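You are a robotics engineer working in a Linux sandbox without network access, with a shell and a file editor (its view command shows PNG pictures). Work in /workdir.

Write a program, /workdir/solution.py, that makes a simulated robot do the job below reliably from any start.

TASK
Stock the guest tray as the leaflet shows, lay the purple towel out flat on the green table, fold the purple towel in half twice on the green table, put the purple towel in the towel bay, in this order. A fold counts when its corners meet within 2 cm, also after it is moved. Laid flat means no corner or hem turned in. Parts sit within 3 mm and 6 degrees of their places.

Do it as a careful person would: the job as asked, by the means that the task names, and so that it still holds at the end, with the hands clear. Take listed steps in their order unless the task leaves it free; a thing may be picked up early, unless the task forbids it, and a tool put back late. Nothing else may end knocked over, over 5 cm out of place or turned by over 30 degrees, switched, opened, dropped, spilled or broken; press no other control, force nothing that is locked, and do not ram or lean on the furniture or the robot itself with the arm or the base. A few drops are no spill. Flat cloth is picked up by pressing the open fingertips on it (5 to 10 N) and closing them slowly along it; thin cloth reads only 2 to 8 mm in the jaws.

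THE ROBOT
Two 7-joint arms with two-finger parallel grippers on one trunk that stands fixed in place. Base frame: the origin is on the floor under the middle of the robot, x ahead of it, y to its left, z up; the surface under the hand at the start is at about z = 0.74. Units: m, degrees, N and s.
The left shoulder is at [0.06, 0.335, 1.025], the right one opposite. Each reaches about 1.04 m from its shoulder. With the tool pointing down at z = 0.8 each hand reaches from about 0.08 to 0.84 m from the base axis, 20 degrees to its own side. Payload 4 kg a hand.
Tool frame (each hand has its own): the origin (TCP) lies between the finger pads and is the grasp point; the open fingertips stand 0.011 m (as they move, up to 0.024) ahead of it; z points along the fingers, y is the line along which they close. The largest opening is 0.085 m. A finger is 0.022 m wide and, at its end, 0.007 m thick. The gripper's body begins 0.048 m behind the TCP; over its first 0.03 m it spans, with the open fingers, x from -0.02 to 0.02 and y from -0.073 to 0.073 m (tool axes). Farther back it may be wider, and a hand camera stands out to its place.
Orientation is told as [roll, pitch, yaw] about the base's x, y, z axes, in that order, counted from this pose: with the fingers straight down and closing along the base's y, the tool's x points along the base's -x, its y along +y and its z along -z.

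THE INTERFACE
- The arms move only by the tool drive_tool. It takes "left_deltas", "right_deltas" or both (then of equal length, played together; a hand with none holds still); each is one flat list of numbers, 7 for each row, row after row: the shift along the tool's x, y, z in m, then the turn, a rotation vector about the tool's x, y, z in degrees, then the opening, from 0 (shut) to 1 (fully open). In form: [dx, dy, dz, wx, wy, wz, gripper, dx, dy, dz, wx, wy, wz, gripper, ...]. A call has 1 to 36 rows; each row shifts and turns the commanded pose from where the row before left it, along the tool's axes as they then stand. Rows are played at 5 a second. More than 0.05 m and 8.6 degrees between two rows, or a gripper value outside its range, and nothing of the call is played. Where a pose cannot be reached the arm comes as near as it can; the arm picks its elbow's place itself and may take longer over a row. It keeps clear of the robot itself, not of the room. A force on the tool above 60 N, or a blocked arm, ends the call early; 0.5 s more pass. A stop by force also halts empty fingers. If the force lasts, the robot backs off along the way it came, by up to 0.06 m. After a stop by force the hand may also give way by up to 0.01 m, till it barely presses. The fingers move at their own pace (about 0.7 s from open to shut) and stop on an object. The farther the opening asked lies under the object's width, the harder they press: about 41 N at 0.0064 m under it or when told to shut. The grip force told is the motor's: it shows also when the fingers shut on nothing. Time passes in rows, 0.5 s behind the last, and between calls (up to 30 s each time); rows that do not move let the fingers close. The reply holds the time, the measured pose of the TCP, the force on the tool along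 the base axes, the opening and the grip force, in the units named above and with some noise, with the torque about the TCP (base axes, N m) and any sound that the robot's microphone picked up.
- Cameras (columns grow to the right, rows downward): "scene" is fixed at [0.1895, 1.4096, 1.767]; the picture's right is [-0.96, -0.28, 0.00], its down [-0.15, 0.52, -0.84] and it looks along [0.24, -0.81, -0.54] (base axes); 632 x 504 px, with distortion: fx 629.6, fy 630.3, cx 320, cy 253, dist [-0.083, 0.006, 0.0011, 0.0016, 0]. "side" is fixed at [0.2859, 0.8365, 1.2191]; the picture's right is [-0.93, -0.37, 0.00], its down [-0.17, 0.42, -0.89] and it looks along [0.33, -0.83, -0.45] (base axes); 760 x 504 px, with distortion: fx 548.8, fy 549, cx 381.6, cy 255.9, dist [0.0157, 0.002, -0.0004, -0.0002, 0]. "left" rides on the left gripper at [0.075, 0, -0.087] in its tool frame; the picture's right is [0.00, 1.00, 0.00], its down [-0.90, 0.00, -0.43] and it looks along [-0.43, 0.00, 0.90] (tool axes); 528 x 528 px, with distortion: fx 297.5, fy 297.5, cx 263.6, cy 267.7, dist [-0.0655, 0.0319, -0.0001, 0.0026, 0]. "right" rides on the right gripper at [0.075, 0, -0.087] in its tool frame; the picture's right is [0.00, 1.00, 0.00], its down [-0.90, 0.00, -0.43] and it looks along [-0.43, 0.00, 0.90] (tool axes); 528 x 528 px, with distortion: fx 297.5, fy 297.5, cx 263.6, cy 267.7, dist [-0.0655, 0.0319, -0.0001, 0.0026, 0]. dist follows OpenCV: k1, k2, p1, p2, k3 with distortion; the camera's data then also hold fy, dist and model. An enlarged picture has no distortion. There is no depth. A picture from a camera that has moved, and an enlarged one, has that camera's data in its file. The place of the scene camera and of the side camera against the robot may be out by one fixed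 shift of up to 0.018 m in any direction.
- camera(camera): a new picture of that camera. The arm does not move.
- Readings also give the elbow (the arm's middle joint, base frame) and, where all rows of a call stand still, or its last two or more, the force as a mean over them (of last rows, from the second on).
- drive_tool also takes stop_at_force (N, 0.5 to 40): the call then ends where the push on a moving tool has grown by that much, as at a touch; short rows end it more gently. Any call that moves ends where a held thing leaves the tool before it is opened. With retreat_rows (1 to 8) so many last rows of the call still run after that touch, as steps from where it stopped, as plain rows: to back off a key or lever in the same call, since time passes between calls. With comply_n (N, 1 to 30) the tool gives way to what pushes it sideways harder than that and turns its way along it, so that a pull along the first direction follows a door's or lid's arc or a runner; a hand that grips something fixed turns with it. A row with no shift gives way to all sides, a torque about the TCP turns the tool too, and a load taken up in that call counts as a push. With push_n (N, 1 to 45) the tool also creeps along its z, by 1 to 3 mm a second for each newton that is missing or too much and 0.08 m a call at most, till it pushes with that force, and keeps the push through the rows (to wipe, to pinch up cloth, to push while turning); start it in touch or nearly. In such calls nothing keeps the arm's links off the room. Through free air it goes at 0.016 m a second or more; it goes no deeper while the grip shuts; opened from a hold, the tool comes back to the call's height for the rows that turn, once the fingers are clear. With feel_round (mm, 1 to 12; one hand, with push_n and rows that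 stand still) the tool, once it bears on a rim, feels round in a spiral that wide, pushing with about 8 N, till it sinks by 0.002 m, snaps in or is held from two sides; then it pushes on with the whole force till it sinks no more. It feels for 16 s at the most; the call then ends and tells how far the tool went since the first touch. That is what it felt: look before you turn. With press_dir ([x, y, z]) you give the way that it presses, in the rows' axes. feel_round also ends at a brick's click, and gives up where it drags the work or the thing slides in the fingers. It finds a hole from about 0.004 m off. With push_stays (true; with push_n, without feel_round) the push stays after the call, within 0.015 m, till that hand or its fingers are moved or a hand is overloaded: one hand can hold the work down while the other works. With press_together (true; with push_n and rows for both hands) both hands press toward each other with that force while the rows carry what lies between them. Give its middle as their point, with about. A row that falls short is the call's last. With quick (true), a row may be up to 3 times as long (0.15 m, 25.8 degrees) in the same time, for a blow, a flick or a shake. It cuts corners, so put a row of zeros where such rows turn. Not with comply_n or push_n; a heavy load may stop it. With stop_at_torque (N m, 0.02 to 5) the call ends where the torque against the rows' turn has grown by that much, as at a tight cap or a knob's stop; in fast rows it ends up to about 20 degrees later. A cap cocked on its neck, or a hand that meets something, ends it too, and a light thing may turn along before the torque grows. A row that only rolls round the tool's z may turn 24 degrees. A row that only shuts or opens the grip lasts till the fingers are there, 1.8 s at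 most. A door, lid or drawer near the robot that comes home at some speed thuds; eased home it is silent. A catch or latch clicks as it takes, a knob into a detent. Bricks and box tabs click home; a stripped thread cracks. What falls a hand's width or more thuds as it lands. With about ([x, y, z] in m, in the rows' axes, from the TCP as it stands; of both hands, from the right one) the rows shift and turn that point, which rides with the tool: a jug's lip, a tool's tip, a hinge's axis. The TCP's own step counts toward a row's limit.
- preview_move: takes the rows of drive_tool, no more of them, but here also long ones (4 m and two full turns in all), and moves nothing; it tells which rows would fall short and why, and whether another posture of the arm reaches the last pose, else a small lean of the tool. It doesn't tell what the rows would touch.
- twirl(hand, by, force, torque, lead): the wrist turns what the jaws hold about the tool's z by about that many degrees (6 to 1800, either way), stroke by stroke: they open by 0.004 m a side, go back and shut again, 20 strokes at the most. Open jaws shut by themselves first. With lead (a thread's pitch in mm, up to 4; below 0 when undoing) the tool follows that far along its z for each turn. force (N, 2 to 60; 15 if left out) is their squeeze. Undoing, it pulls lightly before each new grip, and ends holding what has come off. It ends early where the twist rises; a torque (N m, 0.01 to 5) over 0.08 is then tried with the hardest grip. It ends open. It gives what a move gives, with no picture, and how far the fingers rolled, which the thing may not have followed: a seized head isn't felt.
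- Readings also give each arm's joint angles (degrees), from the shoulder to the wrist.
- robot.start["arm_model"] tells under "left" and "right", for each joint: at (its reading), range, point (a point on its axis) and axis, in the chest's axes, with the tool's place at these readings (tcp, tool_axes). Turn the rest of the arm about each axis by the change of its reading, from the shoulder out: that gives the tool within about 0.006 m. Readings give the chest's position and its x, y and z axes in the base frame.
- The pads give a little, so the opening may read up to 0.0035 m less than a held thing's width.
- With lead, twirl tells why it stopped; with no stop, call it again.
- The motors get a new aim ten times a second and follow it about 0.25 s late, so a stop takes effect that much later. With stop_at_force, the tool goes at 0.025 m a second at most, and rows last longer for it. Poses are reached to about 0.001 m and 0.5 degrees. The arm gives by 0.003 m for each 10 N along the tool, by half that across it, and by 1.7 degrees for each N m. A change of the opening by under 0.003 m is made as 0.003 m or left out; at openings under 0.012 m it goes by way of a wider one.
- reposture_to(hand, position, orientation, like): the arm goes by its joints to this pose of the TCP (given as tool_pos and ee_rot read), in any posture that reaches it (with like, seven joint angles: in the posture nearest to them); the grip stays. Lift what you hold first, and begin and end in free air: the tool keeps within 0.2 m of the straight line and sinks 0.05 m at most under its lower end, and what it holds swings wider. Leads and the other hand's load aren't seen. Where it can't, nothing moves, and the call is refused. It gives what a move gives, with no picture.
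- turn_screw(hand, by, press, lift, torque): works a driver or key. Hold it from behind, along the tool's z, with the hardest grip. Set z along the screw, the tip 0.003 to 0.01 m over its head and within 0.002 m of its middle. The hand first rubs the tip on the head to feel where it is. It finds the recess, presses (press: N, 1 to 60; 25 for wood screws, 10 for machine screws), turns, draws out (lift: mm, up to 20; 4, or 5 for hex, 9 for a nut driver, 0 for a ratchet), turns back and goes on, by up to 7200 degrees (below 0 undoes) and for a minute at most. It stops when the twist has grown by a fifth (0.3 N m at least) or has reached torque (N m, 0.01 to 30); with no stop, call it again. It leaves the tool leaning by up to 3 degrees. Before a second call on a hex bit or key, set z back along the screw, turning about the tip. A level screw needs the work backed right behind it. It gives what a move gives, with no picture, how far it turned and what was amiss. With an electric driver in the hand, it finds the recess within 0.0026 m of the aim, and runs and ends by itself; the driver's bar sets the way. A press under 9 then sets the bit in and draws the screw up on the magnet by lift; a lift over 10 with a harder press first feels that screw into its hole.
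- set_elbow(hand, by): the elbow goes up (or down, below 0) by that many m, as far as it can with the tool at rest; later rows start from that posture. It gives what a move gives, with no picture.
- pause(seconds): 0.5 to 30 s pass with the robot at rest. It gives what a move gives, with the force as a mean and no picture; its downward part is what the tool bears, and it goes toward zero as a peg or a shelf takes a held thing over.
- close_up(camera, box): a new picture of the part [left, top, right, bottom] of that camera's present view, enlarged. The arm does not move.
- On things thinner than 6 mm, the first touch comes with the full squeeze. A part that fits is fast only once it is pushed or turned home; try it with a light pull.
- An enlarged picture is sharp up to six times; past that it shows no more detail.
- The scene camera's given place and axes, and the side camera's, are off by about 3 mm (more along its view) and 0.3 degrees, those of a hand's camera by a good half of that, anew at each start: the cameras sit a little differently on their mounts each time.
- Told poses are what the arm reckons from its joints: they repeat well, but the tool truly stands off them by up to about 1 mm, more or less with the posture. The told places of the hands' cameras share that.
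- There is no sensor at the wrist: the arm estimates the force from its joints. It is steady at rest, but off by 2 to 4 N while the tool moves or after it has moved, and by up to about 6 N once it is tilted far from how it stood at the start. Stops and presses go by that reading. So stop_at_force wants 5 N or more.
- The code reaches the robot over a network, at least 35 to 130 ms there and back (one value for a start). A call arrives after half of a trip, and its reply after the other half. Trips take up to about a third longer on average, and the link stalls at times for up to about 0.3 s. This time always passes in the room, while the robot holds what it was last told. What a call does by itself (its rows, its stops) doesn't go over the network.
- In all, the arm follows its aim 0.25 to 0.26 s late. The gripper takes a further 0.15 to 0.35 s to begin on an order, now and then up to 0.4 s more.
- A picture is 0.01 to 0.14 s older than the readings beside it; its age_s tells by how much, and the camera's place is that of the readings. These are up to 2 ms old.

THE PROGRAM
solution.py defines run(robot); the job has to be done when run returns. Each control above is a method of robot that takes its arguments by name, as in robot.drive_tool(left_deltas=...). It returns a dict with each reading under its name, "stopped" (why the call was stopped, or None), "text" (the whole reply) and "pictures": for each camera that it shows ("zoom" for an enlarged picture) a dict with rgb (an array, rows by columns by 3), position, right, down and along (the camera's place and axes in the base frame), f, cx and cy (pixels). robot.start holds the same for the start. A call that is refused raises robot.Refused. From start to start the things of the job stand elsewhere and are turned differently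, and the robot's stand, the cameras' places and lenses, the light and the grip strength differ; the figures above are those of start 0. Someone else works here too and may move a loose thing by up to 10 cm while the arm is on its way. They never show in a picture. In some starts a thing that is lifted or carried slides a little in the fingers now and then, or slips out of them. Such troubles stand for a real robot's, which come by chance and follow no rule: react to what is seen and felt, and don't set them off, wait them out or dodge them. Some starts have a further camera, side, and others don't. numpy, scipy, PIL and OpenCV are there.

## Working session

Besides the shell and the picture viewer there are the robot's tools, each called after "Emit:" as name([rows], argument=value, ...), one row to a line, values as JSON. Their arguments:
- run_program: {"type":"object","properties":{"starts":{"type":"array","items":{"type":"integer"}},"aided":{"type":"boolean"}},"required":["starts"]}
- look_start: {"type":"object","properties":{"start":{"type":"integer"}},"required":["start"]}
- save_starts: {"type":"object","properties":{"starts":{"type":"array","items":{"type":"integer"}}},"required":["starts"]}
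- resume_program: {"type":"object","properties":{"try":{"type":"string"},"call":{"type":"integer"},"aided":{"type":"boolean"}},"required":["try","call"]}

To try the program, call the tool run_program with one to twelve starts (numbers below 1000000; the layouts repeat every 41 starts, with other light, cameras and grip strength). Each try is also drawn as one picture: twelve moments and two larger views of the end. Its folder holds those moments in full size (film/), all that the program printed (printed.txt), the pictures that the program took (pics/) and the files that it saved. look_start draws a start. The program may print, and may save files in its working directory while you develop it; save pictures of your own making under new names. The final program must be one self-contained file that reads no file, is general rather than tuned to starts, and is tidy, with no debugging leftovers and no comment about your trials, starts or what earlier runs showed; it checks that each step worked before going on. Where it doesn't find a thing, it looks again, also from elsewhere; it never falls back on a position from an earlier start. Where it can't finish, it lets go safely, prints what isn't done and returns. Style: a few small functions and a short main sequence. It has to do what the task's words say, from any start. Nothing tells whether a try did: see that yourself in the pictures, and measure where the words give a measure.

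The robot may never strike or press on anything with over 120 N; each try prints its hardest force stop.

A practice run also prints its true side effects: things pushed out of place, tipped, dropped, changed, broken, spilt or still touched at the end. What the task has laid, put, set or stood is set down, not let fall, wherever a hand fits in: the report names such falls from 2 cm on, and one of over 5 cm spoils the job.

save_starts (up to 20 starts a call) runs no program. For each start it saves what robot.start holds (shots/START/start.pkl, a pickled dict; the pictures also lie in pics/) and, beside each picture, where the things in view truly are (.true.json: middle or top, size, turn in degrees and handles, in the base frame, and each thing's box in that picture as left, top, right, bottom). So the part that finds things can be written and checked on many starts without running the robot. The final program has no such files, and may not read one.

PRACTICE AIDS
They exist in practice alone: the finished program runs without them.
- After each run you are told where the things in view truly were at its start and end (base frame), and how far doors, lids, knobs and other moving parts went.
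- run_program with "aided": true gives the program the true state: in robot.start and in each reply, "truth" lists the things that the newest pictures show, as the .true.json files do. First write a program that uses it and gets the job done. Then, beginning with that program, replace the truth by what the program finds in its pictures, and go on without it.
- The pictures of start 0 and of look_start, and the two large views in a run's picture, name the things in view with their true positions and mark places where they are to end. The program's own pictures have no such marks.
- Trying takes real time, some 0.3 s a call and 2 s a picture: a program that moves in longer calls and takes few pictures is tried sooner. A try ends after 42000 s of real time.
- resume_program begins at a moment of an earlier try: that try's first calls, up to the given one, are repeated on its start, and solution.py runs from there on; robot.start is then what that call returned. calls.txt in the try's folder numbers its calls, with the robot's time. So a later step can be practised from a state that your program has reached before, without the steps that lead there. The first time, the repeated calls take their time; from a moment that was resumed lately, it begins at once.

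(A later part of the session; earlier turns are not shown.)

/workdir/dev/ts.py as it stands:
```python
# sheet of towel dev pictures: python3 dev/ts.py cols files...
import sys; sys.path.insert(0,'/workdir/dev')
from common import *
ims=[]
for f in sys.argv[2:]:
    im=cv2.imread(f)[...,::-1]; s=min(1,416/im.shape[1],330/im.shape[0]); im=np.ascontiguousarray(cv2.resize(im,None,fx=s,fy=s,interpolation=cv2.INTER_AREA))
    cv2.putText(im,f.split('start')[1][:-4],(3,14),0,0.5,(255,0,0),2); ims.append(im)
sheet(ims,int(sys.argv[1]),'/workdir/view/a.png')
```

```bash
cd /workdir && cat src/y_exp.py src/y_var.py src/y_dev.py src/z_main.py; cat dev/xl.sh dev/tl.sh dev/var.py; cat build.sh
```

```text
def X_true(scene):
    r = scene.arms.call('camera', camera='scene')
    t = [t for t in r['truth'] if t['name'] == 'purple towel' and 'own_corners' in t][0]
    return np.array(t['own_corners']), t['lies_open'], t['top_z']
def X_outline(c):
    return Outline(flat(c) + TABLE * Z, 0)
def X_pic(scene, tag, point, size=0.06):
    p = scene.arms.robot.start['pictures']; cam = 'side' if 'side' in p else 'scene'; p = p[cam]
    c = np.array([p['right'], p['down'], p['along']]) @ (point - p['position'])
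    u, v, h = p['f'] * c[0] / c[2] + p['cx'], p['f'] * c[1] / c[2] + p['cy'], max(p['f'] * size / c[2], 30); H, W = p['rgb'].shape[:2]
    with suppress(Trouble): cv2.imwrite('t%03d_%s.jpg' % (DEV['n'], tag), cv2.resize(scene.arms.call('close_up', camera=cam, box=[int(max(0, u - 1.3 * h)), int(max(0, v - h)), int(min(W, u + 1.3 * h)), int(min(H, v + h))])['pictures']['zoom']['rgb'][..., 2::-1], (312, 240), interpolation=cv2.INTER_AREA))
def X_tips(hand): return place(hand.aim, tip_ahead(hand.opening) * Z)
def X_near(scene, hands):
    p = scene.arms.robot.start['pictures']; p = p['side' if 'side' in p else 'scene']
    return min((X_tips(h) for h in hands), key=lambda q: distance(q, p['position']))
def mm(a): return np.int32(np.round(np.array(a) * 1000)).tolist()
def X_try(scene, f, *a):
    try: return f(scene, *a)
    except Trouble as t:
        note('XTROUBLE', a[-1], t, [h.reading('width') for h in scene.arms.hands], [h.reading('joint angles') for h in scene.arms.hands], [mm(h.reading('tool_pos')) for h in scene.arms.hands])
        for h in scene.arms.hands: h.resume(); h.step(h.aim, 0.04); h.shift(0.06 * Z + 0.02 * h.side * Y)
        scene.arms.play()
        return X_true(scene)[:2]

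def X_carry(scene, v, tag):
    hand = scene.arms.right; o = look_at_towel(scene, 4); c = X_true(scene)[0]; step_aside(scene, hand)
    edge, outward = np.mean(o.ends(LEFT), axis=0), o.outward(LEFT); ax = np.array([outward, np.cross(outward, Z), Z]).T
    edge = edge + ax[:, 1] * v.get('aside', 0)
    p = Pinch(hand, edge, outward, v.get('sense', 1), v['bite'], 4); t = np.radians(v['tilt']); w0 = v['bite']
    def at(outer, w): return backed(tool_pose(outer + (-outward * np.cos(t) + Z * np.sin(t)) * w / 2, heading(outward) + 90 * p.sense, np.cross(Z, outward) * v['tilt']), tip_ahead(w))
    first = edge + outward * 0.006 + Z * (0.002 + 0.007 * np.sin(t))
    travel(scene, hand, moved(at(first, w0), 0.06 * Z), w0).arrive(); hand.go(at(first, w0), stride=0.015); hand.play()
    f0 = hand.reading('force')
    for part in np.arange(1, 9) / 8:
        w = w0 + (0.014 - w0) * part; hand.step(at(first - outward * (w0 - w) * np.cos(t) + Z * v['rise'] * part, w), w)
    hand.step(hand.aim, 0); hand.step(hand.aim, 0); hand.play(); hand.step(hand.aim); hand.play(); w = hand.reading('width'); f1 = hand.reading('force')
    if v['pic']: X_pic(scene, tag + 'a', X_tips(hand), 0.08)
    c1 = X_true(scene)[0]; s = X_tips(hand); L = abs((c1.mean(0) - s) @ outward)
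    tool = lambda ahead, z, tilt=v['tilt']: p.tool(flat(s) + outward * ahead + (TABLE + z) * Z, tilt=tilt)
    for ahead, z in ((-0.005, 0.04), (-0.35 * L, 0.8 * L), (-0.7 * L, L + 0.04), (-L, L + 0.04)): hand.go(tool(ahead, z), stride=0.018)
    hand.play(); c2 = X_true(scene)[0]
    if v['pic']: X_pic(scene, tag + 'b', X_tips(hand) - 0.05 * Z, 0.08)
    hand.go(tool(-L - 0.005, L + 0.02), stride=0.015).go(tool(-0.03, v['h'] + 0.025), stride=0.015).go(tool(0, v['h']), stride=0.012).play(); c3 = X_true(scene)[0]
    if v['pic']: X_pic(scene, tag + 'c', X_tips(hand), 0.08)
    for part in (0.5, 0.75, 1): hand.step(moved(hand.aim, outward * v['keep'] * 0.06 / 6), 0.06 * part)
    hand.step(hand.aim); hand.go(backed(hand.aim, 0.04), stride=0.012).shift(0.05 * Z).play(); d, lies, top = X_true(scene)
    if v['pic']: X_pic(scene, tag + 'd', s, 0.08)
    rel = lambda q: mm(((q - q.mean(0)) - (c - c.mean(0))) @ ax[:, 0])
    note('XX', tag, 'w', mm(w * 10), 'F', f0[2], f1[2], 'L', mm(L), 'along ABCD pinch', rel(c1), 'hang', mm(c2[:, 2] - c2[:, 2].mean() - (c - c.mean(0)) @ outward), 'down', rel(c3), 'end', rel(d), 'across', mm(((d - d.mean(0)) - (c - c.mean(0))) @ ax[:, 1]), 'mean', mm((d - c).mean(0) @ ax)[:2], 'z', mm(d[:, 2] - TABLE), top)
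    return d, lies
X_V = [dict(tilt=13, bite=0.06, rise=0.006, h=0.02, keep=0), dict(tilt=20, bite=0.048, rise=0.003, h=0.02, keep=0), dict(tilt=35, bite=0.07, rise=0.002, h=0.02, keep=0),
       dict(tilt=35, bite=0.055, rise=0, h=0.02, keep=0), dict(tilt=10, bite=0.078, rise=0.006, h=0.02, keep=1), dict(tilt=45, bite=0.07, rise=0, h=0.025, keep=0)]
def X_spread(scene, tag):
    c = X_true(scene)[0]; right = unit(flat(c[2] - DEV['B'])); ax = np.array([np.cross(right, Z), right]).T
    note('XX', tag, 'onward,right from C: A B D', mm((c[[0, 1, 3]] - [c[1] if tag == 'fold1' else c[2], c[2], c[2]]) @ ax), 'z', mm(c[:, 2] - TABLE))
def experiment(scene, k):
    DEV['film'] = False
    o = lay_flat(scene); DEV['B'] = o.corners[1]
    fold_toward(scene, o); X_spread(scene, 'fold1')
    fold_across(scene, look_at_towel(scene, 2)); X_spread(scene, 'fold2')
    for i in range(3):
        X_try(scene, X_carry, {**X_V[(k + 2 * i + i // 2) % 6], 'pic': i == 0}, 'V%d' % ((k + 2 * i + i // 2) % 6))
VARIANTS = {(0.4335, 0.1542, 1.0772): {'exp': 0}, (0.5126, 0.1796, 1.0013): {'exp': 1}, (0.5008, 0.2107, 1.0235): {'exp': 2}, (0.4515, 0.0861, 1.0915): {'exp': 3}, (0.529, 0.1248, 0.996): {'exp': 4}, (0.5072, 0.1943, 1.0436): {'exp': 5}}  #dev
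import time, pickle  #dev
DEV = {'n': 0, 't0': time.time(), 'scene': None, 'last': {}}  #dev
def show(T):  #dev
    return '%s yaw %.1f tilt %.1f' % (np.round(T[:3, 3] * 1000, 1), heading(T[:3, 0]), angle_between(T[:3, 2], Z))  #dev
def note(*a):  #dev
    s = DEV['scene']  #dev
    if s: print('[%d %.0f %.0f]' % (DEV['n'], s.arms.latest['clock'], time.time() - DEV['t0']), *a, file=open('log.txt', 'a'), flush=True)  #dev
def watch(scene):  #dev
    DEV['scene'] = scene; call = scene.arms.call  #dev
    def spy(control, **k):  #dev
        DEV['n'] += 1; r = call(control, **k)  #dev
        if control == 'camera': DEV['shot'] = r['pictures'][k['camera']]  #dev
        for t in r.get('truth') or []:  #dev
            if 'centre' in t:  #dev
                old = DEV['last'].setdefault(t['name'], []); held = [h.load.name for h in scene.arms.hands if h.load]  #dev
                if old and min(distance(o, t['centre']) for o in old) > 0.01 and not held and DEV['n'] > 3 and 'towel' not in t['name']: note('TRUTH moved', t['name'], t['centre'], t.get('yaw'), t.get('tilt'))  #dev
                old.append(t['centre'])  #dev
        DEV['truth'] = r.get('truth') or DEV.get('truth')  #dev
        return r  #dev
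    scene.arms.call = spy  #dev
def truly(scene, part, frame):  #dev
    m = place(frame, part.shape.middle); ts = [t for t in DEV.get('truth') or [] if 'centre' in t and 'size' in t and abs(t['size'][0] - part.shape.size[0]) < 0.0016 and abs(t['size'][2] - part.shape.size[2]) < 0.002]  #dev
    if not ts: return ''  #dev
    t = min(ts, key=lambda t: distance(m, t['centre'])); return 'TRUE err %s yaw %s tilt %s z %s' % (np.round((m - t['centre']) * 1000, 1), t['yaw'], t['tilt'], t['centre'][2])  #dev
def keep(view, name, items):  #dev
    s = DEV['scene']  #dev
    pickle.dump(dict(truth=DEV.get('truth'), widths={h.name: h.reading('width') for h in s.arms.hands}, rgb=np.uint8(np.clip(view.rgb * 200, 0, 255)), position=view.position, matrix=view.matrix, free=np.packbits(view.free), items=[([k for k, v in globals().items() if v is a][0], b) for a, b in items], held={h.name: h.held for h in s.arms.hands}, tools={h.name: h.measured() for h in s.arms.hands}), open('v%03d_%s.pkl' % (DEV['n'], name.replace(' ', '')), 'wb'))  #dev
def rel(F, E, axes):  #dev
    return '%s r%s' % (np.round((F[:3, 3] - E[:3, 3]) @ axes * 1000, 1), np.round(rotvec(F[:3, :3] @ E[:3, :3].T) @ axes, 1))  #dev
def dump(scene):  #dev
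    pickle.dump(dict(latest={k: v for k, v in scene.arms.latest.items() if k != 'pictures'}, things=[(t.name, t.frame, t.lost, getattr(t, 'seated', None)) for t in [scene.tray, scene.board, scene.leaflet, *scene.parts]], holders=[t.frame for t in scene.holders], maps=[np.packbits(m > 0) for m in (scene.table, scene.bare, scene.towel)], mounts={h.name: m for h, m in scene.mounts.items()}, balances={h.name: m for h, m in scene.balances.items()}), open('s%03d.pkl' % DEV['n'], 'wb'))  #dev
DEV.update(only='towel', film=True, v=dict(flaps=(0.058, 0.054), h=0.02))  #dev
def tnote(tag, what=None, views=None):  #dev
    s = DEV['scene']  #dev
    if not s: return  #dev
    if DEV['film'] and not views:  #dev
        p = s.arms.robot.start['pictures']; cam = 'side' if 'side' in p else 'scene'; p = p[cam]  #dev
        low = min(s.arms.hands, key=lambda h: h.aim[2, 3]).aim[:3, 3]; c = np.array([p['right'], p['down'], p['along']]) @ (low - (0, 0, 0.04) - p['position'])  #dev
        u, v, h = p['f'] * c[0] / c[2] + p['cx'], p['f'] * c[1] / c[2] + p['cy'], p['f'] * 0.15 / c[2]; H, W = p['rgb'].shape[:2]  #dev
        with suppress(Trouble): cv2.imwrite('t%03d_%s.jpg' % (DEV['n'], tag.replace(' ', '')), cv2.resize(s.arms.call('close_up', camera=cam, box=[int(max(0, u - 1.3 * h)), int(max(0, v - h)), int(min(W, u + 1.3 * h)), int(min(H, v + h))])['pictures']['zoom']['rgb'][..., 2::-1], (416, 320), interpolation=cv2.INTER_AREA))  #dev
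    t = [t for t in DEV.get('truth') or [] if t['name'] == 'purple towel' and 'own_corners' in t]  #dev
    note('TOWEL', tag, *([np.int32(np.round(what.corners[:, :2] * 1000)).tolist(), np.int32(what.lengths * 1000), round(what.area, 4)] if views else [what or '']))  #dev
    if t: note('   true', np.int32(np.round(np.array(t[0]['own_corners']) * 1000)).tolist(), t[0]['lies_open'], t[0]['top_z'])  #dev
    if views: pickle.dump(dict(true=t and t[0]['own_corners'], towel=GRID[s.towel].mean(0), views=[(np.uint8(np.clip(v.rgb * 200, 0, 255)), v.position, v.matrix, np.packbits(v.free)) for v in views]), open('w%03d.pkl' % DEV['n'], 'wb'))  #dev
    if views:  #dev
        c = what.middle; g = c + np.arange(0.2, -0.2, -0.001)[:, None, None] * X + np.arange(0.2, -0.2, -0.001)[:, None] * Y + 0.01 * Z  #dev
        im = np.uint8(np.clip(overhead(views, [v.rgb * v.free[..., None] for v in views], g[..., None, :].repeat(1, 2)[:, :, 0]) if 0 else sum(sample(v.rgb * v.free[..., None], v.project(g)) for v in views) / np.maximum(sum(v.sees(g) * 1.0 for v in views), 1)[..., None], 0, 1) * 255).copy()  #dev
        px = lambda q: (int(200 - (q[1] - c[1]) * 1000), int(200 - (q[0] - c[0]) * 1000))  #dev
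        for q in what.corners: cv2.circle(im, px(q), 3, (255, 255, 0), 1)  #dev
        for q in (t[0]['own_corners'] if t else []): cv2.circle(im, px(q), 2, (255, 0, 0), -1)  #dev
        cv2.imwrite('t%03d_%s.jpg' % (DEV['n'], tag), im[..., ::-1])  #dev

# ---------------------------------------------------------------- the job

def recover(scene):
    """Put down what is held, lift both hands clear and look at everything afresh."""
    for hand in scene.arms.hands:
        hand.resume()
    for hand in scene.arms.hands:
        if hand.load and hand.reading('grip_force') > 5 and hand.reading('width') > hand.opening + 0.001:
            hand.shift(0.03 * Z).play()
            spot = next(relay_spots(scene, hand.load))
            set_down(scene, hand, pose(spot, turn(Z, heading((hand.aim @ hand.held)[:3, 0]))))
        else:
            if hand.load:
                hand.load.frame, hand.load.lost, hand.load = None, True, None
            hand.grip(hand.reading('width') + PUT_ROOM)
            hand.go(within_reach(hand, backed(hand.aim, 0.05 if hand.aim[2, 3] < 1 else 0)), stride=0.02)
        hand.play()
    views = []
    for spots in LOOKOUTS:
        for hand, spot in zip(scene.arms.hands, spots):
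            travel(scene, hand, scene.lookout(hand, spot), JAWS)
        scene.arms.play()
        views += [scene.look(hand) for hand in scene.arms.hands]
    scene.survey(views)


def persist(scene, step, *arguments):
    """Do a step; after trouble, recover and try it again."""
    for attempt in range(4):
        try:
            if attempt:
                recover(scene)
            return step(scene, *arguments)
        except Trouble as trouble:
            print(f'Trouble: {trouble}')
            note('Trouble:', trouble); dump(scene)  #dev
    raise Trouble('too many attempts')


def run(robot):
    scene = Scene(Arms(robot))
    watch(scene); DEV['v'] = {**DEV['v'], **VARIANTS.get(tuple(robot.start['left_tool_pos']), {})}; note(DEV['v'])  #dev
    try:
        scene.settle_in()
        dump(scene)  #dev
        if 'exp' in DEV['v']: return experiment(scene, DEV['v']['exp'])  #dev
        for part in scene.parts:
            if DEV['only'] == 'towel': break  #dev
            persist(scene, stock, part)
        fold_toward(scene, lay_flat(scene))
        fold_across(scene, look_at_towel(scene, 2))
        stow(scene, look_at_towel(scene, 4))
    except Trouble as trouble:
        print(f'Not done: {trouble}')
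    note('end')  #dev
#!/bin/bash
for d in runs/$1_start*; do echo "# $d"; grep "stopped\|XLAY\|XFOLD\|XTROU\|XX" $d/log.txt | sed 's/np.float64//g; s/array//g; s/, /,/g; s/^\[[0-9]* [0-9]* [0-9]*\] //' | cut -c1-260; done
#!/bin/bash
# compact towel log
for d in "$@"; do echo "## $d"; grep -v "update\|elbow\|   ->" $d/log.txt | sed 's/np.float64//g; s/array//g; s/, \[[-0-9., ]*\])/)/g; s/\[[0-9]* [0-9]* [0-9]*\] *//; s/TOWEL //' | awk '/^true/{printf " | %s", substr($0,6); next}{printf "\n%s",$0}END{print ""}' | sed 's/, /,/g' | cut -c1-260; done
# python3 dev/var.py '{start: {param: value}}' -> src/y_var.py
import sys; sys.path.insert(0,'/workdir/dev')
from common import load
V=eval(sys.argv[1]); open('/workdir/src/y_var.py','w').write('VARIANTS = %r  #dev\n'%{tuple(load(s)['left_tool_pos']):v for s,v in V.items()})
#!/bin/bash
# dev build: all sources; "./build.sh final" strips the dev lines and files
cd /workdir
if [ "$1" = final ]; then cat $(ls src/*.py | grep -v '/y_') | grep -v '#dev$' > solution.py; else cat src/*.py > solution.py; fi
python3 -c "import solution" && wc -l solution.py
```

Emit:
run_program(starts=[4,5,8,20,10,13], aided=true)

```text
start 4: the program ran to its end; ended at 152 s after 99 calls; force stops 0; side effects: none; picture: runs/023_start4/film.png
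truly, at the start (base frame, m): guest tray middle [0.621, -0.445, 0.753], turned -69.0 degrees; green rinsing cup middle [0.562, 0.339, 0.784], turned -90.0 degrees; green cup lid middle [0.472, 0.338, 0.761], turned -90.0 degrees; shampoo bottle middle [0.642, 0.224, 0.79], turned -90.0 degrees; body wash bottle middle [0.572, 0.224, 0.79], turned -90.0 degrees; white soap dish middle [0.364, 0.195, 0.754], turned -160.0 degrees; yellow soap bar middle [0.492, 0.238, 0.759], turned -90.0 degrees; toothbrush box middle [0.647, 0.359, 0.827], turned -90.0 degrees; toothbrush box middle [0.647, 0.299, 0.827], turned -90.0 degrees; purple towel middle [0.604, -0.063, 0.754], its own corners [[0.746, 0.042, 0.743], [0.507, 0.121, 0.744], [0.474, -0.17, 0.743], [0.664, -0.246, 0.758]], 63% lying open; green table top [0.72, -0.05, 0.74], turned -90.0 degrees; towel bay top [0.556, -0.47, 0.745], turned -69.0 degrees; grey parts board middle [0.527, 0.283, 0.753], turned -90.0 degrees
truly, at the end (base frame, m): guest tray middle [0.621, -0.445, 0.753], turned -69.0 degrees; green rinsing cup middle [0.562, 0.339, 0.784], turned -90.0 degrees; green cup lid middle [0.472, 0.338, 0.761], turned -90.0 degrees; shampoo bottle middle [0.642, 0.224, 0.79], turned -90.0 degrees; body wash bottle middle [0.572, 0.224, 0.79], turned -90.0 degrees; white soap dish middle [0.364, 0.195, 0.754], turned -160.0 degrees; yellow soap bar middle [0.492, 0.238, 0.759], turned -90.0 degrees; toothbrush box middle [0.647, 0.359, 0.827], turned -90.0 degrees; toothbrush box middle [0.647, 0.299, 0.827], turned -90.0 degrees; purple towel middle [0.444, -0.15, 0.757], its own corners [[0.375, -0.24, 0.743], [0.374, -0.225, 0.771], [0.395, -0.171, 0.743], [0.386, -0.206, 0.743]], 26% lying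 open; green table top [0.72, -0.05, 0.74], turned -90.0 degrees; towel bay top [0.556, -0.47, 0.745], turned -69.0 degrees; grey parts board middle [0.527, 0.283, 0.753], turned -90.0 degrees; leaflet middle [0.856, -0.02, 0.873], turned -86.0 degrees

start 5: the program ran to its end; ended at 163 s after 99 calls; force stops 0; side effects: none; picture: runs/023_start5/film.png
truly, at the start (base frame, m): guest tray middle [0.642, -0.515, 0.753], turned 14.0 degrees; green rinsing cup middle [0.568, 0.348, 0.784], turned -94.0 degrees; green cup lid middle [0.478, 0.355, 0.761], turned -94.0 degrees; shampoo bottle middle [0.639, 0.227, 0.79], turned -94.0 degrees; body wash bottle middle [0.569, 0.233, 0.79], turned -94.0 degrees; white soap dish middle [0.376, 0.197, 0.755], turned 112.0 degrees; yellow soap bar middle [0.491, 0.253, 0.759], turned -94.0 degrees; toothbrush box middle [0.654, 0.362, 0.827], turned -94.0 degrees; toothbrush box middle [0.65, 0.302, 0.827], turned -94.0 degrees; purple towel middle [0.581, -0.08, 0.754], its own corners [[0.712, 0.039, 0.743], [0.466, 0.093, 0.744], [0.463, -0.199, 0.743], [0.659, -0.255, 0.758]], 63% lying open; green table top [0.72, -0.05, 0.74], turned -90.0 degrees; towel bay top [0.659, -0.583, 0.745], turned 14.0 degrees; grey parts board middle [0.529, 0.296, 0.753], turned -94.0 degrees
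truly, at the end (base frame, m): guest tray middle [0.642, -0.515, 0.753], turned 14.0 degrees; green rinsing cup middle [0.568, 0.348, 0.784], turned -94.0 degrees; green cup lid middle [0.478, 0.355, 0.761], turned -94.0 degrees; shampoo bottle middle [0.639, 0.227, 0.79], turned -94.0 degrees; body wash bottle middle [0.569, 0.233, 0.79], turned -94.0 degrees; white soap dish middle [0.376, 0.197, 0.755], turned 112.0 degrees; yellow soap bar middle [0.491, 0.253, 0.759], turned -94.0 degrees; toothbrush box middle [0.654, 0.362, 0.827], turned -94.0 degrees; toothbrush box middle [0.65, 0.302, 0.827], turned -94.0 degrees; purple towel middle [0.435, -0.154, 0.76], its own corners [[0.352, -0.228, 0.743], [0.357, -0.218, 0.766], [0.373, -0.177, 0.743], [0.374, -0.202, 0.743]], 24% lying open; green table top [0.72, -0.05, 0.74], turned -90.0 degrees; towel bay top [0.659, -0.583, 0.745], turned 14.0 degrees; dried plum tin middle [0.413, -0.24, 0.561], turned -90.0 degrees; white parts board middle [0.525, -0.24, 0.538], turned -90.0 degrees; grey parts board middle [0.529, 0.296, 0.753], turned -94.0 degrees; brown carton front bottom flap middle [0.436, 0.155, 0.537], turned to 0.0 degrees (shut 90.0, open 0.0)
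truly, parts that move: brown carton front bottom flap turns from 90 (shut) to 0 (open) degrees: 0 at the start, 0 to 0 on the way, 0 at the end

start 8: the program ran to its end; ended at 151 s after 99 calls; force stops 0; side effects: none; picture: runs/023_start8/film.png
truly, at the start (base frame, m): guest tray middle [0.616, -0.453, 0.753], turned -64.0 degrees; green rinsing cup middle [0.541, 0.354, 0.784], turned -84.0 degrees; green cup lid middle [0.364, 0.344, 0.761], turned -94.0 degrees; shampoo bottle middle [0.634, 0.249, 0.79], turned -84.0 degrees; body wash bottle middle [0.564, 0.241, 0.79], turned -84.0 degrees; white soap dish middle [0.398, 0.264, 0.756], turned -7.0 degrees; yellow soap bar middle [0.483, 0.247, 0.759], turned -84.0 degrees; toothbrush box middle [0.624, 0.384, 0.827], turned -84.0 degrees; toothbrush box middle [0.63, 0.324, 0.827], turned -84.0 degrees; purple towel middle [0.608, -0.024, 0.754], its own corners [[0.738, 0.095, 0.743], [0.493, 0.149, 0.744], [0.49, -0.143, 0.743], [0.687, -0.199, 0.758]], 63% lying open; green table top [0.72, -0.05, 0.74], turned -90.0 degrees; towel bay top [0.553, -0.484, 0.745], turned -64.0 degrees; grey parts board middle [0.513, 0.296, 0.753], turned -84.0 degrees; leaflet middle [0.855, 0.059, 0.873], turned -105.0 degrees
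truly, at the end (base frame, m): guest tray middle [0.616, -0.453, 0.753], turned -64.0 degrees; green rinsing cup middle [0.541, 0.354, 0.784], turned -84.0 degrees; green cup lid middle [0.364, 0.344, 0.761], turned -94.0 degrees; shampoo bottle middle [0.634, 0.249, 0.79], turned -84.0 degrees; body wash bottle middle [0.564, 0.241, 0.79], turned -84.0 degrees; white soap dish middle [0.398, 0.264, 0.756], turned -7.0 degrees; yellow soap bar middle [0.483, 0.247, 0.759], turned -84.0 degrees; toothbrush box middle [0.624, 0.384, 0.827], turned -84.0 degrees; toothbrush box middle [0.63, 0.324, 0.827], turned -84.0 degrees; purple towel middle [0.445, -0.145, 0.754], its own corners [[0.368, -0.22, 0.759], [0.361, -0.192, 0.769], [0.378, -0.192, 0.743], [0.38, -0.219, 0.756]], 26% lying open; green table top [0.72, -0.05, 0.74], turned -90.0 degrees; towel bay top [0.553, -0.484, 0.745], turned -64.0 degrees; grey parts board middle [0.513, 0.296, 0.753], turned -84.0 degrees; white parts board middle [0.525, -0.24, 0.538], turned -90.0 degrees; leaflet middle [0.855, 0.059, 0.873], turned -105.0 degrees

start 20: the program ran to its end; ended at 184 s after 105 calls; force stops 0; side effects: none; picture: runs/023_start20/film.png
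truly, at the start (base frame, m): guest tray middle [0.583, -0.528, 0.753], turned -41.0 degrees; green rinsing cup middle [0.57, 0.322, 0.784], turned -94.0 degrees; green cup lid middle [0.48, 0.329, 0.761], turned -94.0 degrees; shampoo bottle middle [0.641, 0.201, 0.79], turned -94.0 degrees; body wash bottle middle [0.407, 0.26, 0.79], turned 80.0 degrees; white soap dish middle [0.367, 0.346, 0.754], turned 115.0 degrees; yellow soap bar middle [0.369, 0.209, 0.758], turned 6.0 degrees; toothbrush box middle [0.656, 0.336, 0.827], turned -94.0 degrees; toothbrush box middle [0.652, 0.276, 0.827], turned -94.0 degrees; purple towel middle [0.548, -0.073, 0.754], its own corners [[0.697, 0.021, 0.743], [0.465, 0.117, 0.744], [0.411, -0.17, 0.743], [0.594, -0.26, 0.758]], 63% lying open; green table top [0.72, -0.1, 0.74], turned -90.0 degrees; towel bay top [0.537, -0.58, 0.745], turned -41.0 degrees; grey parts board middle [0.531, 0.27, 0.753], turned -94.0 degrees
truly, at the end (base frame, m): guest tray middle [0.583, -0.528, 0.753], turned -41.0 degrees; green rinsing cup middle [0.57, 0.322, 0.784], turned -94.0 degrees; green cup lid middle [0.48, 0.329, 0.761], turned -94.0 degrees; shampoo bottle middle [0.641, 0.201, 0.79], turned -94.0 degrees; body wash bottle middle [0.407, 0.26, 0.79], turned 80.0 degrees; white soap dish middle [0.367, 0.346, 0.754], turned 115.0 degrees; yellow soap bar middle [0.369, 0.209, 0.758], turned 6.0 degrees; toothbrush box middle [0.656, 0.336, 0.827], turned -94.0 degrees; toothbrush box middle [0.652, 0.276, 0.827], turned -94.0 degrees; purple towel middle [0.419, -0.19, 0.756], its own corners [[0.331, -0.259, 0.752], [0.337, -0.219, 0.766], [0.342, -0.269, 0.743], [0.339, -0.265, 0.748]], 25% lying open; green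 table top [0.72, -0.1, 0.74], turned -90.0 degrees; towel bay top [0.537, -0.58, 0.745], turned -41.0 degrees; grey parts board middle [0.531, 0.27, 0.753], turned -94.0 degrees; leaflet middle [0.865, -0.008, 0.873], turned -106.0 degrees

start 10: the program ran to its end; ended at 168 s after 99 calls; force stops 0; side effects: none; picture: runs/023_start10/film.png
truly, at the start (base frame, m): guest tray middle [0.731, -0.587, 0.753], turned 29.0 degrees; green rinsing cup middle [0.409, 0.241, 0.784], turned 68.0 degrees; green cup lid middle [0.501, 0.226, 0.761], turned -89.0 degrees; shampoo bottle middle [0.674, 0.116, 0.79], turned -89.0 degrees; body wash bottle middle [0.604, 0.114, 0.79], turned -89.0 degrees; white soap dish middle [0.42, 0.127, 0.756], turned -46.0 degrees; yellow soap bar middle [0.524, 0.127, 0.759], turned -89.0 degrees; toothbrush box middle [0.675, 0.251, 0.827], turned -89.0 degrees; toothbrush box middle [0.677, 0.191, 0.827], turned -89.0 degrees; purple towel middle [0.646, -0.116, 0.754], its own corners [[0.778, 0.001, 0.743], [0.534, 0.058, 0.744], [0.526, -0.233, 0.743], [0.722, -0.293, 0.758]], 63% lying open; green table top [0.77, -0.15, 0.74], turned -90.0 degrees; towel bay top [0.765, -0.649, 0.745], turned 29.0 degrees; grey parts board middle [0.557, 0.173, 0.753], turned -89.0 degrees
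truly, at the end (base frame, m): guest tray middle [0.731, -0.587, 0.753], turned 29.0 degrees; green rinsing cup middle [0.409, 0.241, 0.784], turned 68.0 degrees; green cup lid middle [0.501, 0.226, 0.761], turned -89.0 degrees; shampoo bottle middle [0.674, 0.116, 0.79], turned -89.0 degrees; body wash bottle middle [0.604, 0.114, 0.79], turned -89.0 degrees; white soap dish middle [0.42, 0.127, 0.756], turned -46.0 degrees; yellow soap bar middle [0.524, 0.127, 0.759], turned -89.0 degrees; toothbrush box middle [0.675, 0.251, 0.827], turned -89.0 degrees; toothbrush box middle [0.677, 0.191, 0.827], turned -89.0 degrees; purple towel middle [0.518, -0.249, 0.753], its own corners [[0.45, -0.352, 0.743], [0.443, -0.324, 0.76], [0.446, -0.311, 0.743], [0.446, -0.319, 0.748]], 28% lying open; green table top [0.77, -0.15, 0.74], turned -90.0 degrees; towel bay top [0.765, -0.649, 0.745], turned 29.0 degrees; grey parts board middle [0.557, 0.173, 0.753], turned -89.0 degrees; leaflet middle [0.935, -0.095, 0.873], turned -76.0 degrees

start 13: the program ran to its end; ended at 138 s after 86 calls; force stops 0; side effects: none; picture: runs/023_start13/film.png
truly, at the start (base frame, m): guest tray middle [0.686, -0.429, 0.753], turned 78.0 degrees; green rinsing cup middle [0.351, 0.398, 0.782], turned 171.0 degrees; green cup lid middle [0.462, 0.383, 0.761], turned -93.0 degrees; shampoo bottle middle [0.688, 0.241, 0.783], turned 0.0 degrees; body wash bottle middle [0.556, 0.263, 0.79], turned -93.0 degrees; white soap dish middle [0.371, 0.283, 0.756], turned -18.0 degrees; yellow soap bar middle [0.477, 0.282, 0.759], turned -93.0 degrees; toothbrush box middle [0.638, 0.394, 0.827], turned -93.0 degrees; toothbrush box middle [0.635, 0.334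, 0.827], turned -93.0 degrees; purple towel middle [0.582, -0.002, 0.754], its own corners [[0.696, 0.133, 0.743], [0.446, 0.155, 0.744], [0.48, -0.135, 0.743], [0.682, -0.166, 0.758]], 62% lying open; green table top [0.72, 0.0, 0.74], turned -90.0 degrees; towel bay top [0.755, -0.443, 0.745], turned 78.0 degrees; grey parts board middle [0.514, 0.325, 0.753], turned -93.0 degrees; leaflet middle [0.867, 0.029, 0.873], turned -77.0 degrees
truly, at the end (base frame, m): guest tray middle [0.686, -0.429, 0.753], turned 78.0 degrees; green rinsing cup middle [0.351, 0.398, 0.782], turned 171.0 degrees; green cup lid middle [0.462, 0.383, 0.761], turned -93.0 degrees; shampoo bottle middle [0.688, 0.241, 0.783], turned 0.0 degrees; body wash bottle middle [0.556, 0.263, 0.79], turned -93.0 degrees; white soap dish middle [0.371, 0.283, 0.756], turned -18.0 degrees; yellow soap bar middle [0.477, 0.282, 0.759], turned -93.0 degrees; toothbrush box middle [0.638, 0.394, 0.827], turned -93.0 degrees; toothbrush box middle [0.635, 0.334, 0.827], turned -93.0 degrees; purple towel middle [0.441, -0.141, 0.758], its own corners [[0.36, -0.208, 0.743], [0.382, -0.202, 0.774], [0.368, -0.16, 0.745], [0.377, -0.171, 0.742]], 22% lying open; green table top [0.72, 0.0, 0.74], turned -90.0 degrees; towel bay top [0.755, -0.443, 0.745], turned 78.0 degrees; dried plum tin middle [0.413, -0.19, 0.561], turned -90.0 degrees; brown carton back bottom flap middle [0.436, 0.055, 0.546], turned to 0.0 degrees (shut 90.0, open 0.0); white parts board middle [0.525, -0.19, 0.538], turned -90.0 degrees; grey parts board middle [0.514, 0.325, 0.753], turned -93.0 degrees
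truly, parts that move: brown carton back bottom flap turns from 90 (shut) to 0 (open) degrees: 0 at the start, 0 to 0 on the way, 0 at the end; brown carton front bottom flap turns from 90 (shut) to 0 (open) degrees: 0 at the start, 0 to 0 on the way, 0 at the end
```

```bash
cd /workdir; dev/xl.sh 023; dev/tl.sh runs/023_start{4,5,8,20,10,13} | grep "^##\|^look"
```

```text
# runs/023_start10
XX fold1 onward,right from C: A B D [[0,2],[-5,-314],[16,4]] z [15,3,3,17]
XX fold2 onward,right from C: A B D [[14,40],[17,18],[17,4]] z [3,18,3,9]
XX V4 w 131 F -2.1 3.2 L 103 along ABCD pinch [0,1,0,0] hang [6,18,-16,-8] down [-4,-1,5,0] end [-4,0,5,0] across [-1,2,-2,1] mean [0,-2] z [3,16,3,8] 0.778
XX V0 w 116 F 0.5 3.4 L 111 along ABCD pinch [1,1,-1,0] hang [11,19,-22,-8] down [-2,-1,1,2] end [-1,-1,1,2] across [3,2,-7,2] mean [4,-6] z [3,17,3,9] 0.777
XX V3 w 101 F 0.5 2.1 L 128 along ABCD pinch [-1,1,0,0] hang [11,24,-24,-12] down [4,7,-7,-4] end [4,7,-8,-4] across [-3,-3,1,5] mean [-5,2] z [3,20,3,8] 0.779
# runs/023_start13
XX fold1 onward,right from C: A B D [[20,12],[0,-313],[-7,12]] z [10,3,3,20]
XX fold2 onward,right from C: A B D [[-1,28],[-19,18],[-5,12]] z [4,20,3,6]
XX V5 w 63 F 0.9 2.6 L 133 along ABCD pinch [0,2,-1,-1] hang [17,28,-25,-20] down [-16,-16,16,15] end [-15,-17,17,15] across [-11,-5,7,9] mean [12,-6] z [3,23,4,2] 0.79
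stopped: the left hand fell short ['left hand out of reach,approached as far as the arm can: row 5 (row 5: the arm would meet the other arm; short by 0.044 m and 7.0 degrees)']
XTROUBLE V1 the left hand fell short [0.0851,0.0847] [[20.4,13.2,3.4,85.1,-0.8,81.7,99.7],[55.2,35.9,19.6,85.3,11.8,76.6,-4.7]] [[448,204,1079],[444,-120,937]]
XX V4 w 141 F 0.2 5.5 L 68 along ABCD pinch [0,4,-2,-2] hang [23,37,-35,-26] down [8,2,-6,-4] end [7,3,-6,-4] across [2,0,-2,0] mean [0,2] z [3,34,5,2] 0.795
# runs/023_start20
XX fold1 onward,right from C: A B D [[10,4],[-6,-313],[-3,7]] z [14,3,3,22]
XX fold2 onward,right from C: A B D [[-12,28],[-11,10],[0,7]] z [3,25,3,12]
XX V3 w 85 F 2.4 8.4 L 128 along ABCD pinch [-1,3,-1,-1] hang [6,25,-26,-6] down [2,8,-2,-7] end [1,8,-2,-8] across [-11,-3,17,-2] mean [1,-2] z [8,38,2,13] 0.783
XX V5 w 127 F 2.4 5.4 L 120 along ABCD pinch [0,1,0,0] hang [7,25,-27,-5] down [2,10,-12,-1] end [3,10,-11,-1] across [2,0,-5,4] mean [-13,-6] z [9,27,3,7] 0.782
XX V2 w 132 F 2.9 7.3 L 120 along ABCD pinch [-2,5,-2,-2] hang [10,29,-26,-13] down [5,14,-13,-6] end [5,13,-13,-6] across [-4,-9,4,8] mean [-14,0] z [12,26,3,8] 0.783
# runs/023_start4
XX fold1 onward,right from C: A B D [[2,2],[-3,-312],[4,5]] z [15,3,3,17]
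XX fold2 onward,right from C: A B D [[5,30],[6,11],[6,5]] z [3,22,3,8]
XX V0 w 115 F 1.3 5.6 L 112 along ABCD pinch [0,0,0,0] hang [6,18,-19,-5] down [-7,-12,26,-7] end [-7,-12,27,-7] across [-9,-6,22,-7] mean [8,16] z [3,27,3,11] 0.777
XX V2 w 108 F 1.6 4.3 L 107 along ABCD pinch [2,0,0,-1] hang [13,30,-41,-1] down [9,-5,1,-4] end [9,-7,2,-5] across [-1,-4,6,-1] mean [1,13] z [3,34,3,3] 0.78
XX V5 w 85 F 2.8 5.2 L 104 along ABCD pinch [3,0,-2,-1] hang [5,37,-42,1] down [-13,5,1,8] end [-14,3,2,9] across [1,5,-21,14] mean [-7,-6] z [3,31,3,3] 0.778
# runs/023_start5
XX fold1 onward,right from C: A B D [[0,2],[-7,-311],[-4,8]] z [15,3,3,18]
XX fold2 onward,right from C: A B D [[1,24],[5,3],[-2,8]] z [3,21,3,7]
XX V1 w 88 F 1.4 5.5 L 124 along ABCD pinch [-1,1,0,0] hang [6,20,-26,0] down [-4,-5,16,-8] end [-4,-5,16,-8] across [-5,0,10,-5] mean [16,-6] z [8,37,3,15] 0.789
XX V3 w 96 F -0.9 3.7 L 114 along ABCD pinch [-1,-1,4,-1] hang [11,27,-40,2] down [-4,-1,11,-6] end [-4,0,10,-6] across [-3,-4,12,-5] mean [-6,10] z [3,31,3,3] 0.778
XX V0 w 92 F 3.7 5.8 L 94 along ABCD pinch [1,1,-2,-1] hang [17,27,-45,2] down [0,-10,-6,16] end [0,-13,-5,18] across [-4,3,-15,16] mean [3,-3] z [3,26,3,3] 0.791
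# runs/023_start8
XX fold1 onward,right from C: A B D [[4,6],[-4,-317],[-5,7]] z [15,3,3,21]
XX fold2 onward,right from C: A B D [[-5,32],[-2,15],[-2,6]] z [3,21,3,8]
XX V2 w 85 F 0.7 6.4 L 130 along ABCD pinch [0,2,-1,-1] hang [8,24,-23,-8] down [5,14,-11,-7] end [5,14,-11,-8] across [-2,-5,5,1] mean [-17,-3] z [7,22,3,8] 0.783
XX V4 w 127 F 2.1 6.5 L 96 along ABCD pinch [0,0,0,0] hang [5,11,-13,-4] down [0,-5,4,0] end [0,-5,4,1] across [0,2,-3,1] mean [8,-2] z [4,22,3,7] 0.78
XX V1 w 96 F 0.6 6.1 L 127 along ABCD pinch [-1,3,-1,0] hang [13,27,-29,-11] down [0,6,7,-13] end [-1,6,8,-12] across [-4,-9,6,8] mean [11,7] z [19,29,3,16] 0.781
## runs/023_start4
look [[747,43],[509,118],[473,-171],[663,-251]] [249 291 206 305] 0.06 | [[746,42,743],[507,121,744],[474,-170,743],[664,-246,758]] 0.63 0.783
look [[667,113],[354,111],[366,-202],[681,-198]] [313 313 315 311] 0.0954 | [[667,114,743],[354,110,743],[368,-199,743],[681,-197,743]] 0.99 0.75
look [[512,108],[352,112],[356,-208],[515,-215]] [159 319 159 322] 0.0483 | [[355,111,755],[357,113,743],[364,-199,743],[360,-204,757]] 0.51 0.763
look [[521,-62],[359,-49],[361,-224],[513,-218]] [161 174 151 156] 0.0255 | [[359,-229,743],[357,-210,762],[363,-199,743],[357,-204,748]] 0.28 0.781
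look [[508,-60],[359,-54],[366,-230],[521,-214]] [149 176 155 153] 0.0244 | [[366,-229,743],[366,-215,767],[403,-167,743],[366,-204,751]] 0.26 0.777
look [[511,-59],[355,-66],[381,-228],[527,-211]] [156 163 147 152] 0.0238 | [[379,-219,743],[375,-221,774],[422,-165,743],[378,-208,743]] 0.26 0.78
## runs/023_start5
look [[711,39],[470,92],[460,-199],[657,-260]] [246 291 206 303] 0.0596 | [[712,39,743],[466,93,744],[463,-199,743],[659,-255,758]] 0.63 0.783
look [[665,101],[351,101],[366,-209],[680,-207]] [313 310 314 308] 0.0943 | [[665,100,743],[353,100,743],[368,-208,743],[681,-208,744]] 0.98 0.751
look [[514,94],[355,104],[364,-216],[518,-222]] [158 320 154 316] 0.0474 | [[358,102,755],[358,104,743],[364,-207,743],[368,-215,758]] 0.51 0.762
look [[519,-70],[361,-58],[362,-235],[518,-222]] [158 177 156 152] 0.025 | [[363,-234,743],[358,-213,761],[363,-210,743],[365,-218,747]] 0.28 0.779
look [[522,-81],[367,-59],[350,-222],[503,-227]] [156 164 153 148] 0.0234 | [[353,-221,748],[353,-201,777],[369,-178,743],[355,-209,755]] 0.26 0.789
look [[511,-86],[365,-68],[353,-232],[508,-232]] [147 164 154 146] 0.0229 | [[358,-232,743],[358,-208,771],[391,-177,743],[358,-221,743]] 0.26 0.778
## runs/023_start8
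look [[740,96],[494,145],[488,-144],[685,-205]] [250 288 206 306] 0.0601 | [[738,95,743],[493,149,744],[490,-143,743],[687,-199,758]] 0.63 0.783
look [[678,120],[364,121],[365,-195],[678,-197]] [314 316 313 316] 0.0964 | [[677,118,743],[364,119,743],[368,-193,743],[679,-196,743]] 0.99 0.751
look [[522,112],[364,114],[367,-203],[522,-208]] [157 317 155 320] 0.0488 | [[364,116,755],[368,122,743],[367,-195,743],[372,-202,761]] 0.53 0.761
look [[524,-53],[362,-46],[369,-227],[521,-211]] [161 180 152 157] 0.0254 | [[371,-226,743],[368,-209,761],[366,-194,743],[368,-200,748]] 0.28 0.781
look [[523,-78],[365,-64],[366,-239],[517,-233]] [158 174 150 155] 0.0243 | [[365,-238,747],[360,-212,762],[367,-222,743],[365,-225,748]] 0.27 0.783
look [[527,-76],[367,-54],[363,-233],[514,-233]] [161 178 150 157] 0.0242 | [[364,-230,744],[361,-209,762],[363,-209,743],[365,-216,747]] 0.27 0.78
## runs/023_start20
look [[697,20],[463,113],[409,-171],[593,-264]] [251 289 206 302] 0.0597 | [[697,21,743],[465,117,744],[411,-170,743],[594,-260,758]] 0.63 0.783
look [[680,41],[367,97],[362,-215],[608,-254]] [317 311 249 304] 0.0828 | [[682,42,743],[370,96,743],[363,-214,743],[611,-249,758]] 0.86 0.779
look [[682,90],[366,94],[365,-222],[680,-226]] [315 316 315 316] 0.0965 | [[683,92,743],[368,93,743],[366,-221,743],[681,-225,743]] 1.0 0.75
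look [[521,77],[359,91],[345,-225],[502,-246]] [163 316 158 323] 0.0489 | [[362,91,754],[372,94,743],[347,-218,743],[350,-225,762]] 0.52 0.762
look [[515,-88],[357,-72],[357,-249],[507,-240]] [158 177 150 152] 0.0245 | [[356,-247,743],[356,-229,765],[346,-218,743],[346,-225,752]] 0.28 0.782
look [[514,-102],[361,-79],[345,-240],[491,-256]] [154 162 147 155] 0.0237 | [[343,-243,748],[352,-219,778],[361,-220,742],[341,-231,753]] 0.27 0.783
look [[494,-124],[367,-83],[334,-254],[494,-249]] [133 174 159 124] 0.0221 | [[337,-252,749],[345,-221,767],[346,-242,743],[337,-244,747]] 0.25 0.782
## runs/023_start10
look [[779,2],[535,56],[524,-235],[718,-300]] [249 290 204 308] 0.0601 | [[778,1,743],[534,58,744],[526,-233,743],[722,-293,758]] 0.63 0.783
look [[699,52],[391,-7],[460,-310],[768,-253]] [313 310 313 312] 0.0949 | [[699,52,743],[392,-7,743],[461,-308,743],[768,-251,743]] 0.98 0.751
look [[549,16],[393,-6],[447,-320],[604,-299]] [157 318 158 320] 0.0485 | [[395,-5,755],[395,-3,743],[462,-310,743],[447,-318,757]] 0.51 0.761
look [[585,-152],[427,-168],[459,-349],[603,-314]] [158 183 148 162] 0.0261 | [[456,-350,743],[448,-329,758],[461,-308,743],[445,-316,749]] 0.29 0.779
look [[592,-163],[432,-165],[456,-354],[600,-321]] [160 190 147 157] 0.0254 | [[454,-354,743],[448,-329,756],[457,-303,743],[444,-316,748]] 0.28 0.778
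look [[585,-167],[433,-162],[454,-351],[601,-319]] [151 191 149 153] 0.0254 | [[451,-351,743],[444,-326,757],[443,-298,743],[439,-310,749]] 0.28 0.777
## runs/023_start13
look [[698,133],[449,151],[480,-137],[683,-171]] [249 289 205 304] 0.0597 | [[696,133,743],[446,155,744],[480,-135,743],[682,-166,758]] 0.62 0.783
look [[673,141],[358,127],[373,-187],[683,-174]] [315 314 309 315] 0.0961 | [[672,140,743],[357,127,743],[372,-183,743],[681,-174,743]] 0.99 0.752
look [[502,130],[339,116],[374,-195],[525,-184]] [163 312 151 314] 0.0491 | [[338,117,750],[358,130,743],[370,-183,743],[377,-195,760]] 0.53 0.762
look [[521,-32],[364,-42],[372,-212],[529,-187]] [156 169 159 154] 0.0245 | [[371,-211,744],[389,-200,760],[369,-183,743],[374,-195,746]] 0.28 0.783
look [[516,-71],[371,-60],[358,-216],[515,-213]] [145 156 157 142] 0.0225 | [[355,-215,743],[379,-205,763],[368,-154,744],[375,-167,742]] 0.26 0.79
```

```bash
cd /workdir && ls runs/023_start*/t*V*.jpg | head -30; python3 dev/ts.py 4 runs/023_start{10,4,8,20}/t*_V?[abcd].jpg
```

```text
runs/023_start10/t056_V4a.jpg
runs/023_start10/t060_V4b.jpg
runs/023_start10/t063_V4c.jpg
runs/023_start10/t066_V4d.jpg
runs/023_start13/t056_V5a.jpg
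runs/023_start13/t060_V5b.jpg
runs/023_start13/t063_V5c.jpg
runs/023_start13/t066_V5d.jpg
runs/023_start20/t062_V3a.jpg
runs/023_start20/t066_V3b.jpg
runs/023_start20/t069_V3c.jpg
runs/023_start20/t072_V3d.jpg
runs/023_start4/t056_V0a.jpg
runs/023_start4/t060_V0b.jpg
runs/023_start4/t063_V0c.jpg
runs/023_start4/t066_V0d.jpg
runs/023_start5/t056_V1a.jpg
runs/023_start5/t060_V1b.jpg
runs/023_start5/t063_V1c.jpg
runs/023_start5/t066_V1d.jpg
runs/023_start8/t056_V2a.jpg
runs/023_start8/t060_V2b.jpg
runs/023_start8/t063_V2c.jpg
runs/023_start8/t066_V2d.jpg
```

View /workdir/view/a.png

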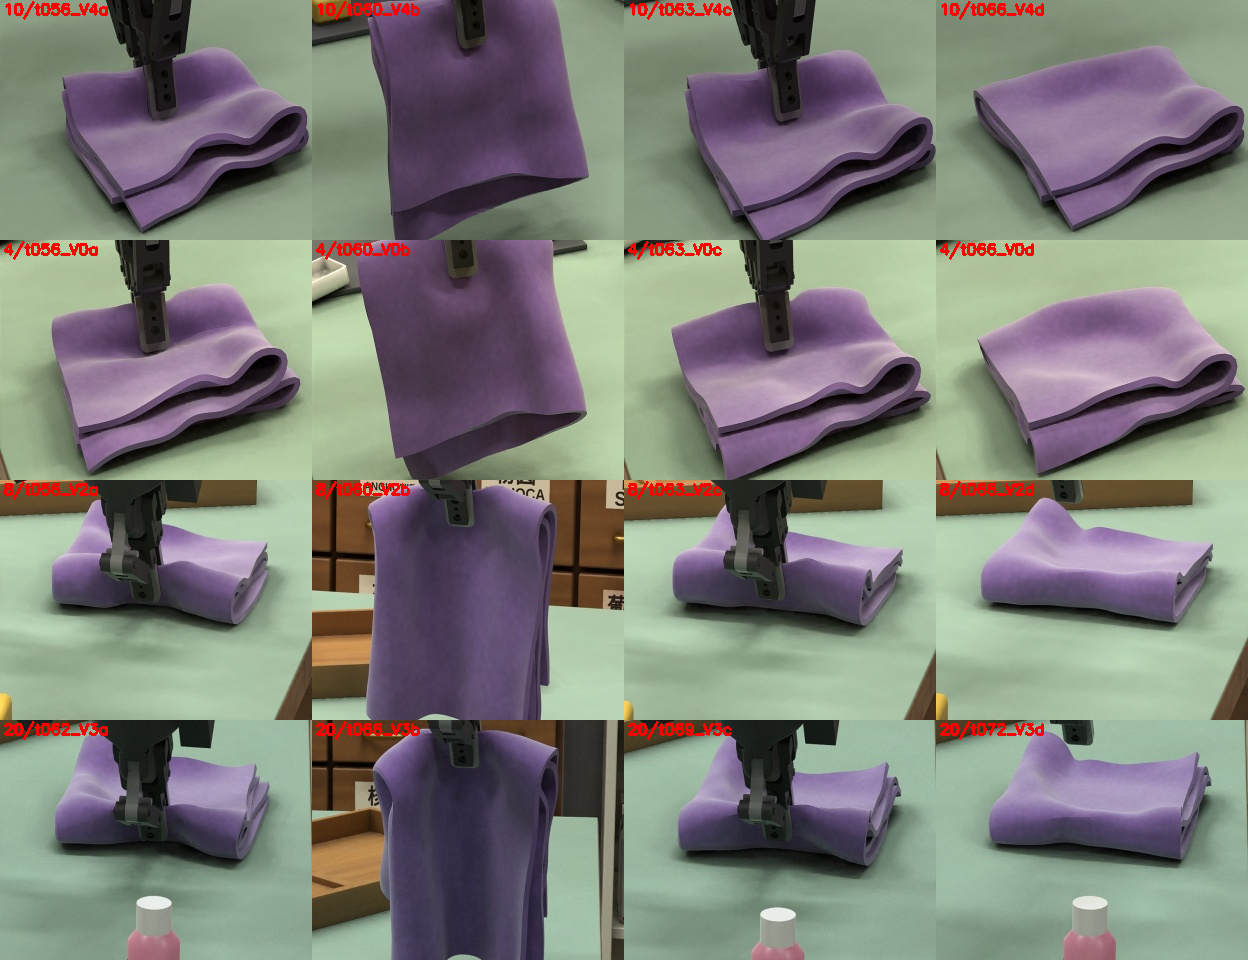

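```bash
cd /workdir && ls runs/023_start4/*.jpg; python3 - <<'E'
import glob,os
fs=[]
for s in (4,13,20,10):
    l=sorted(glob.glob(f'runs/023_start{s}/t*_look.jpg'))
    l=l[(2 if s==20 else 1):][:3]
    fs+=l
os.system('python3 dev/ts.py 3 '+' '.join(fs))
E
```

```text
runs/023_start4/t014_look.jpg
runs/023_start4/t025_look.jpg
runs/023_start4/t037_look.jpg
runs/023_start4/t050_look.jpg
runs/023_start4/t056_V0a.jpg
runs/023_start4/t060_V0b.jpg
runs/023_start4/t063_V0c.jpg
runs/023_start4/t066_V0d.jpg
runs/023_start4/t070_look.jpg
runs/023_start4/t086_look.jpg
```

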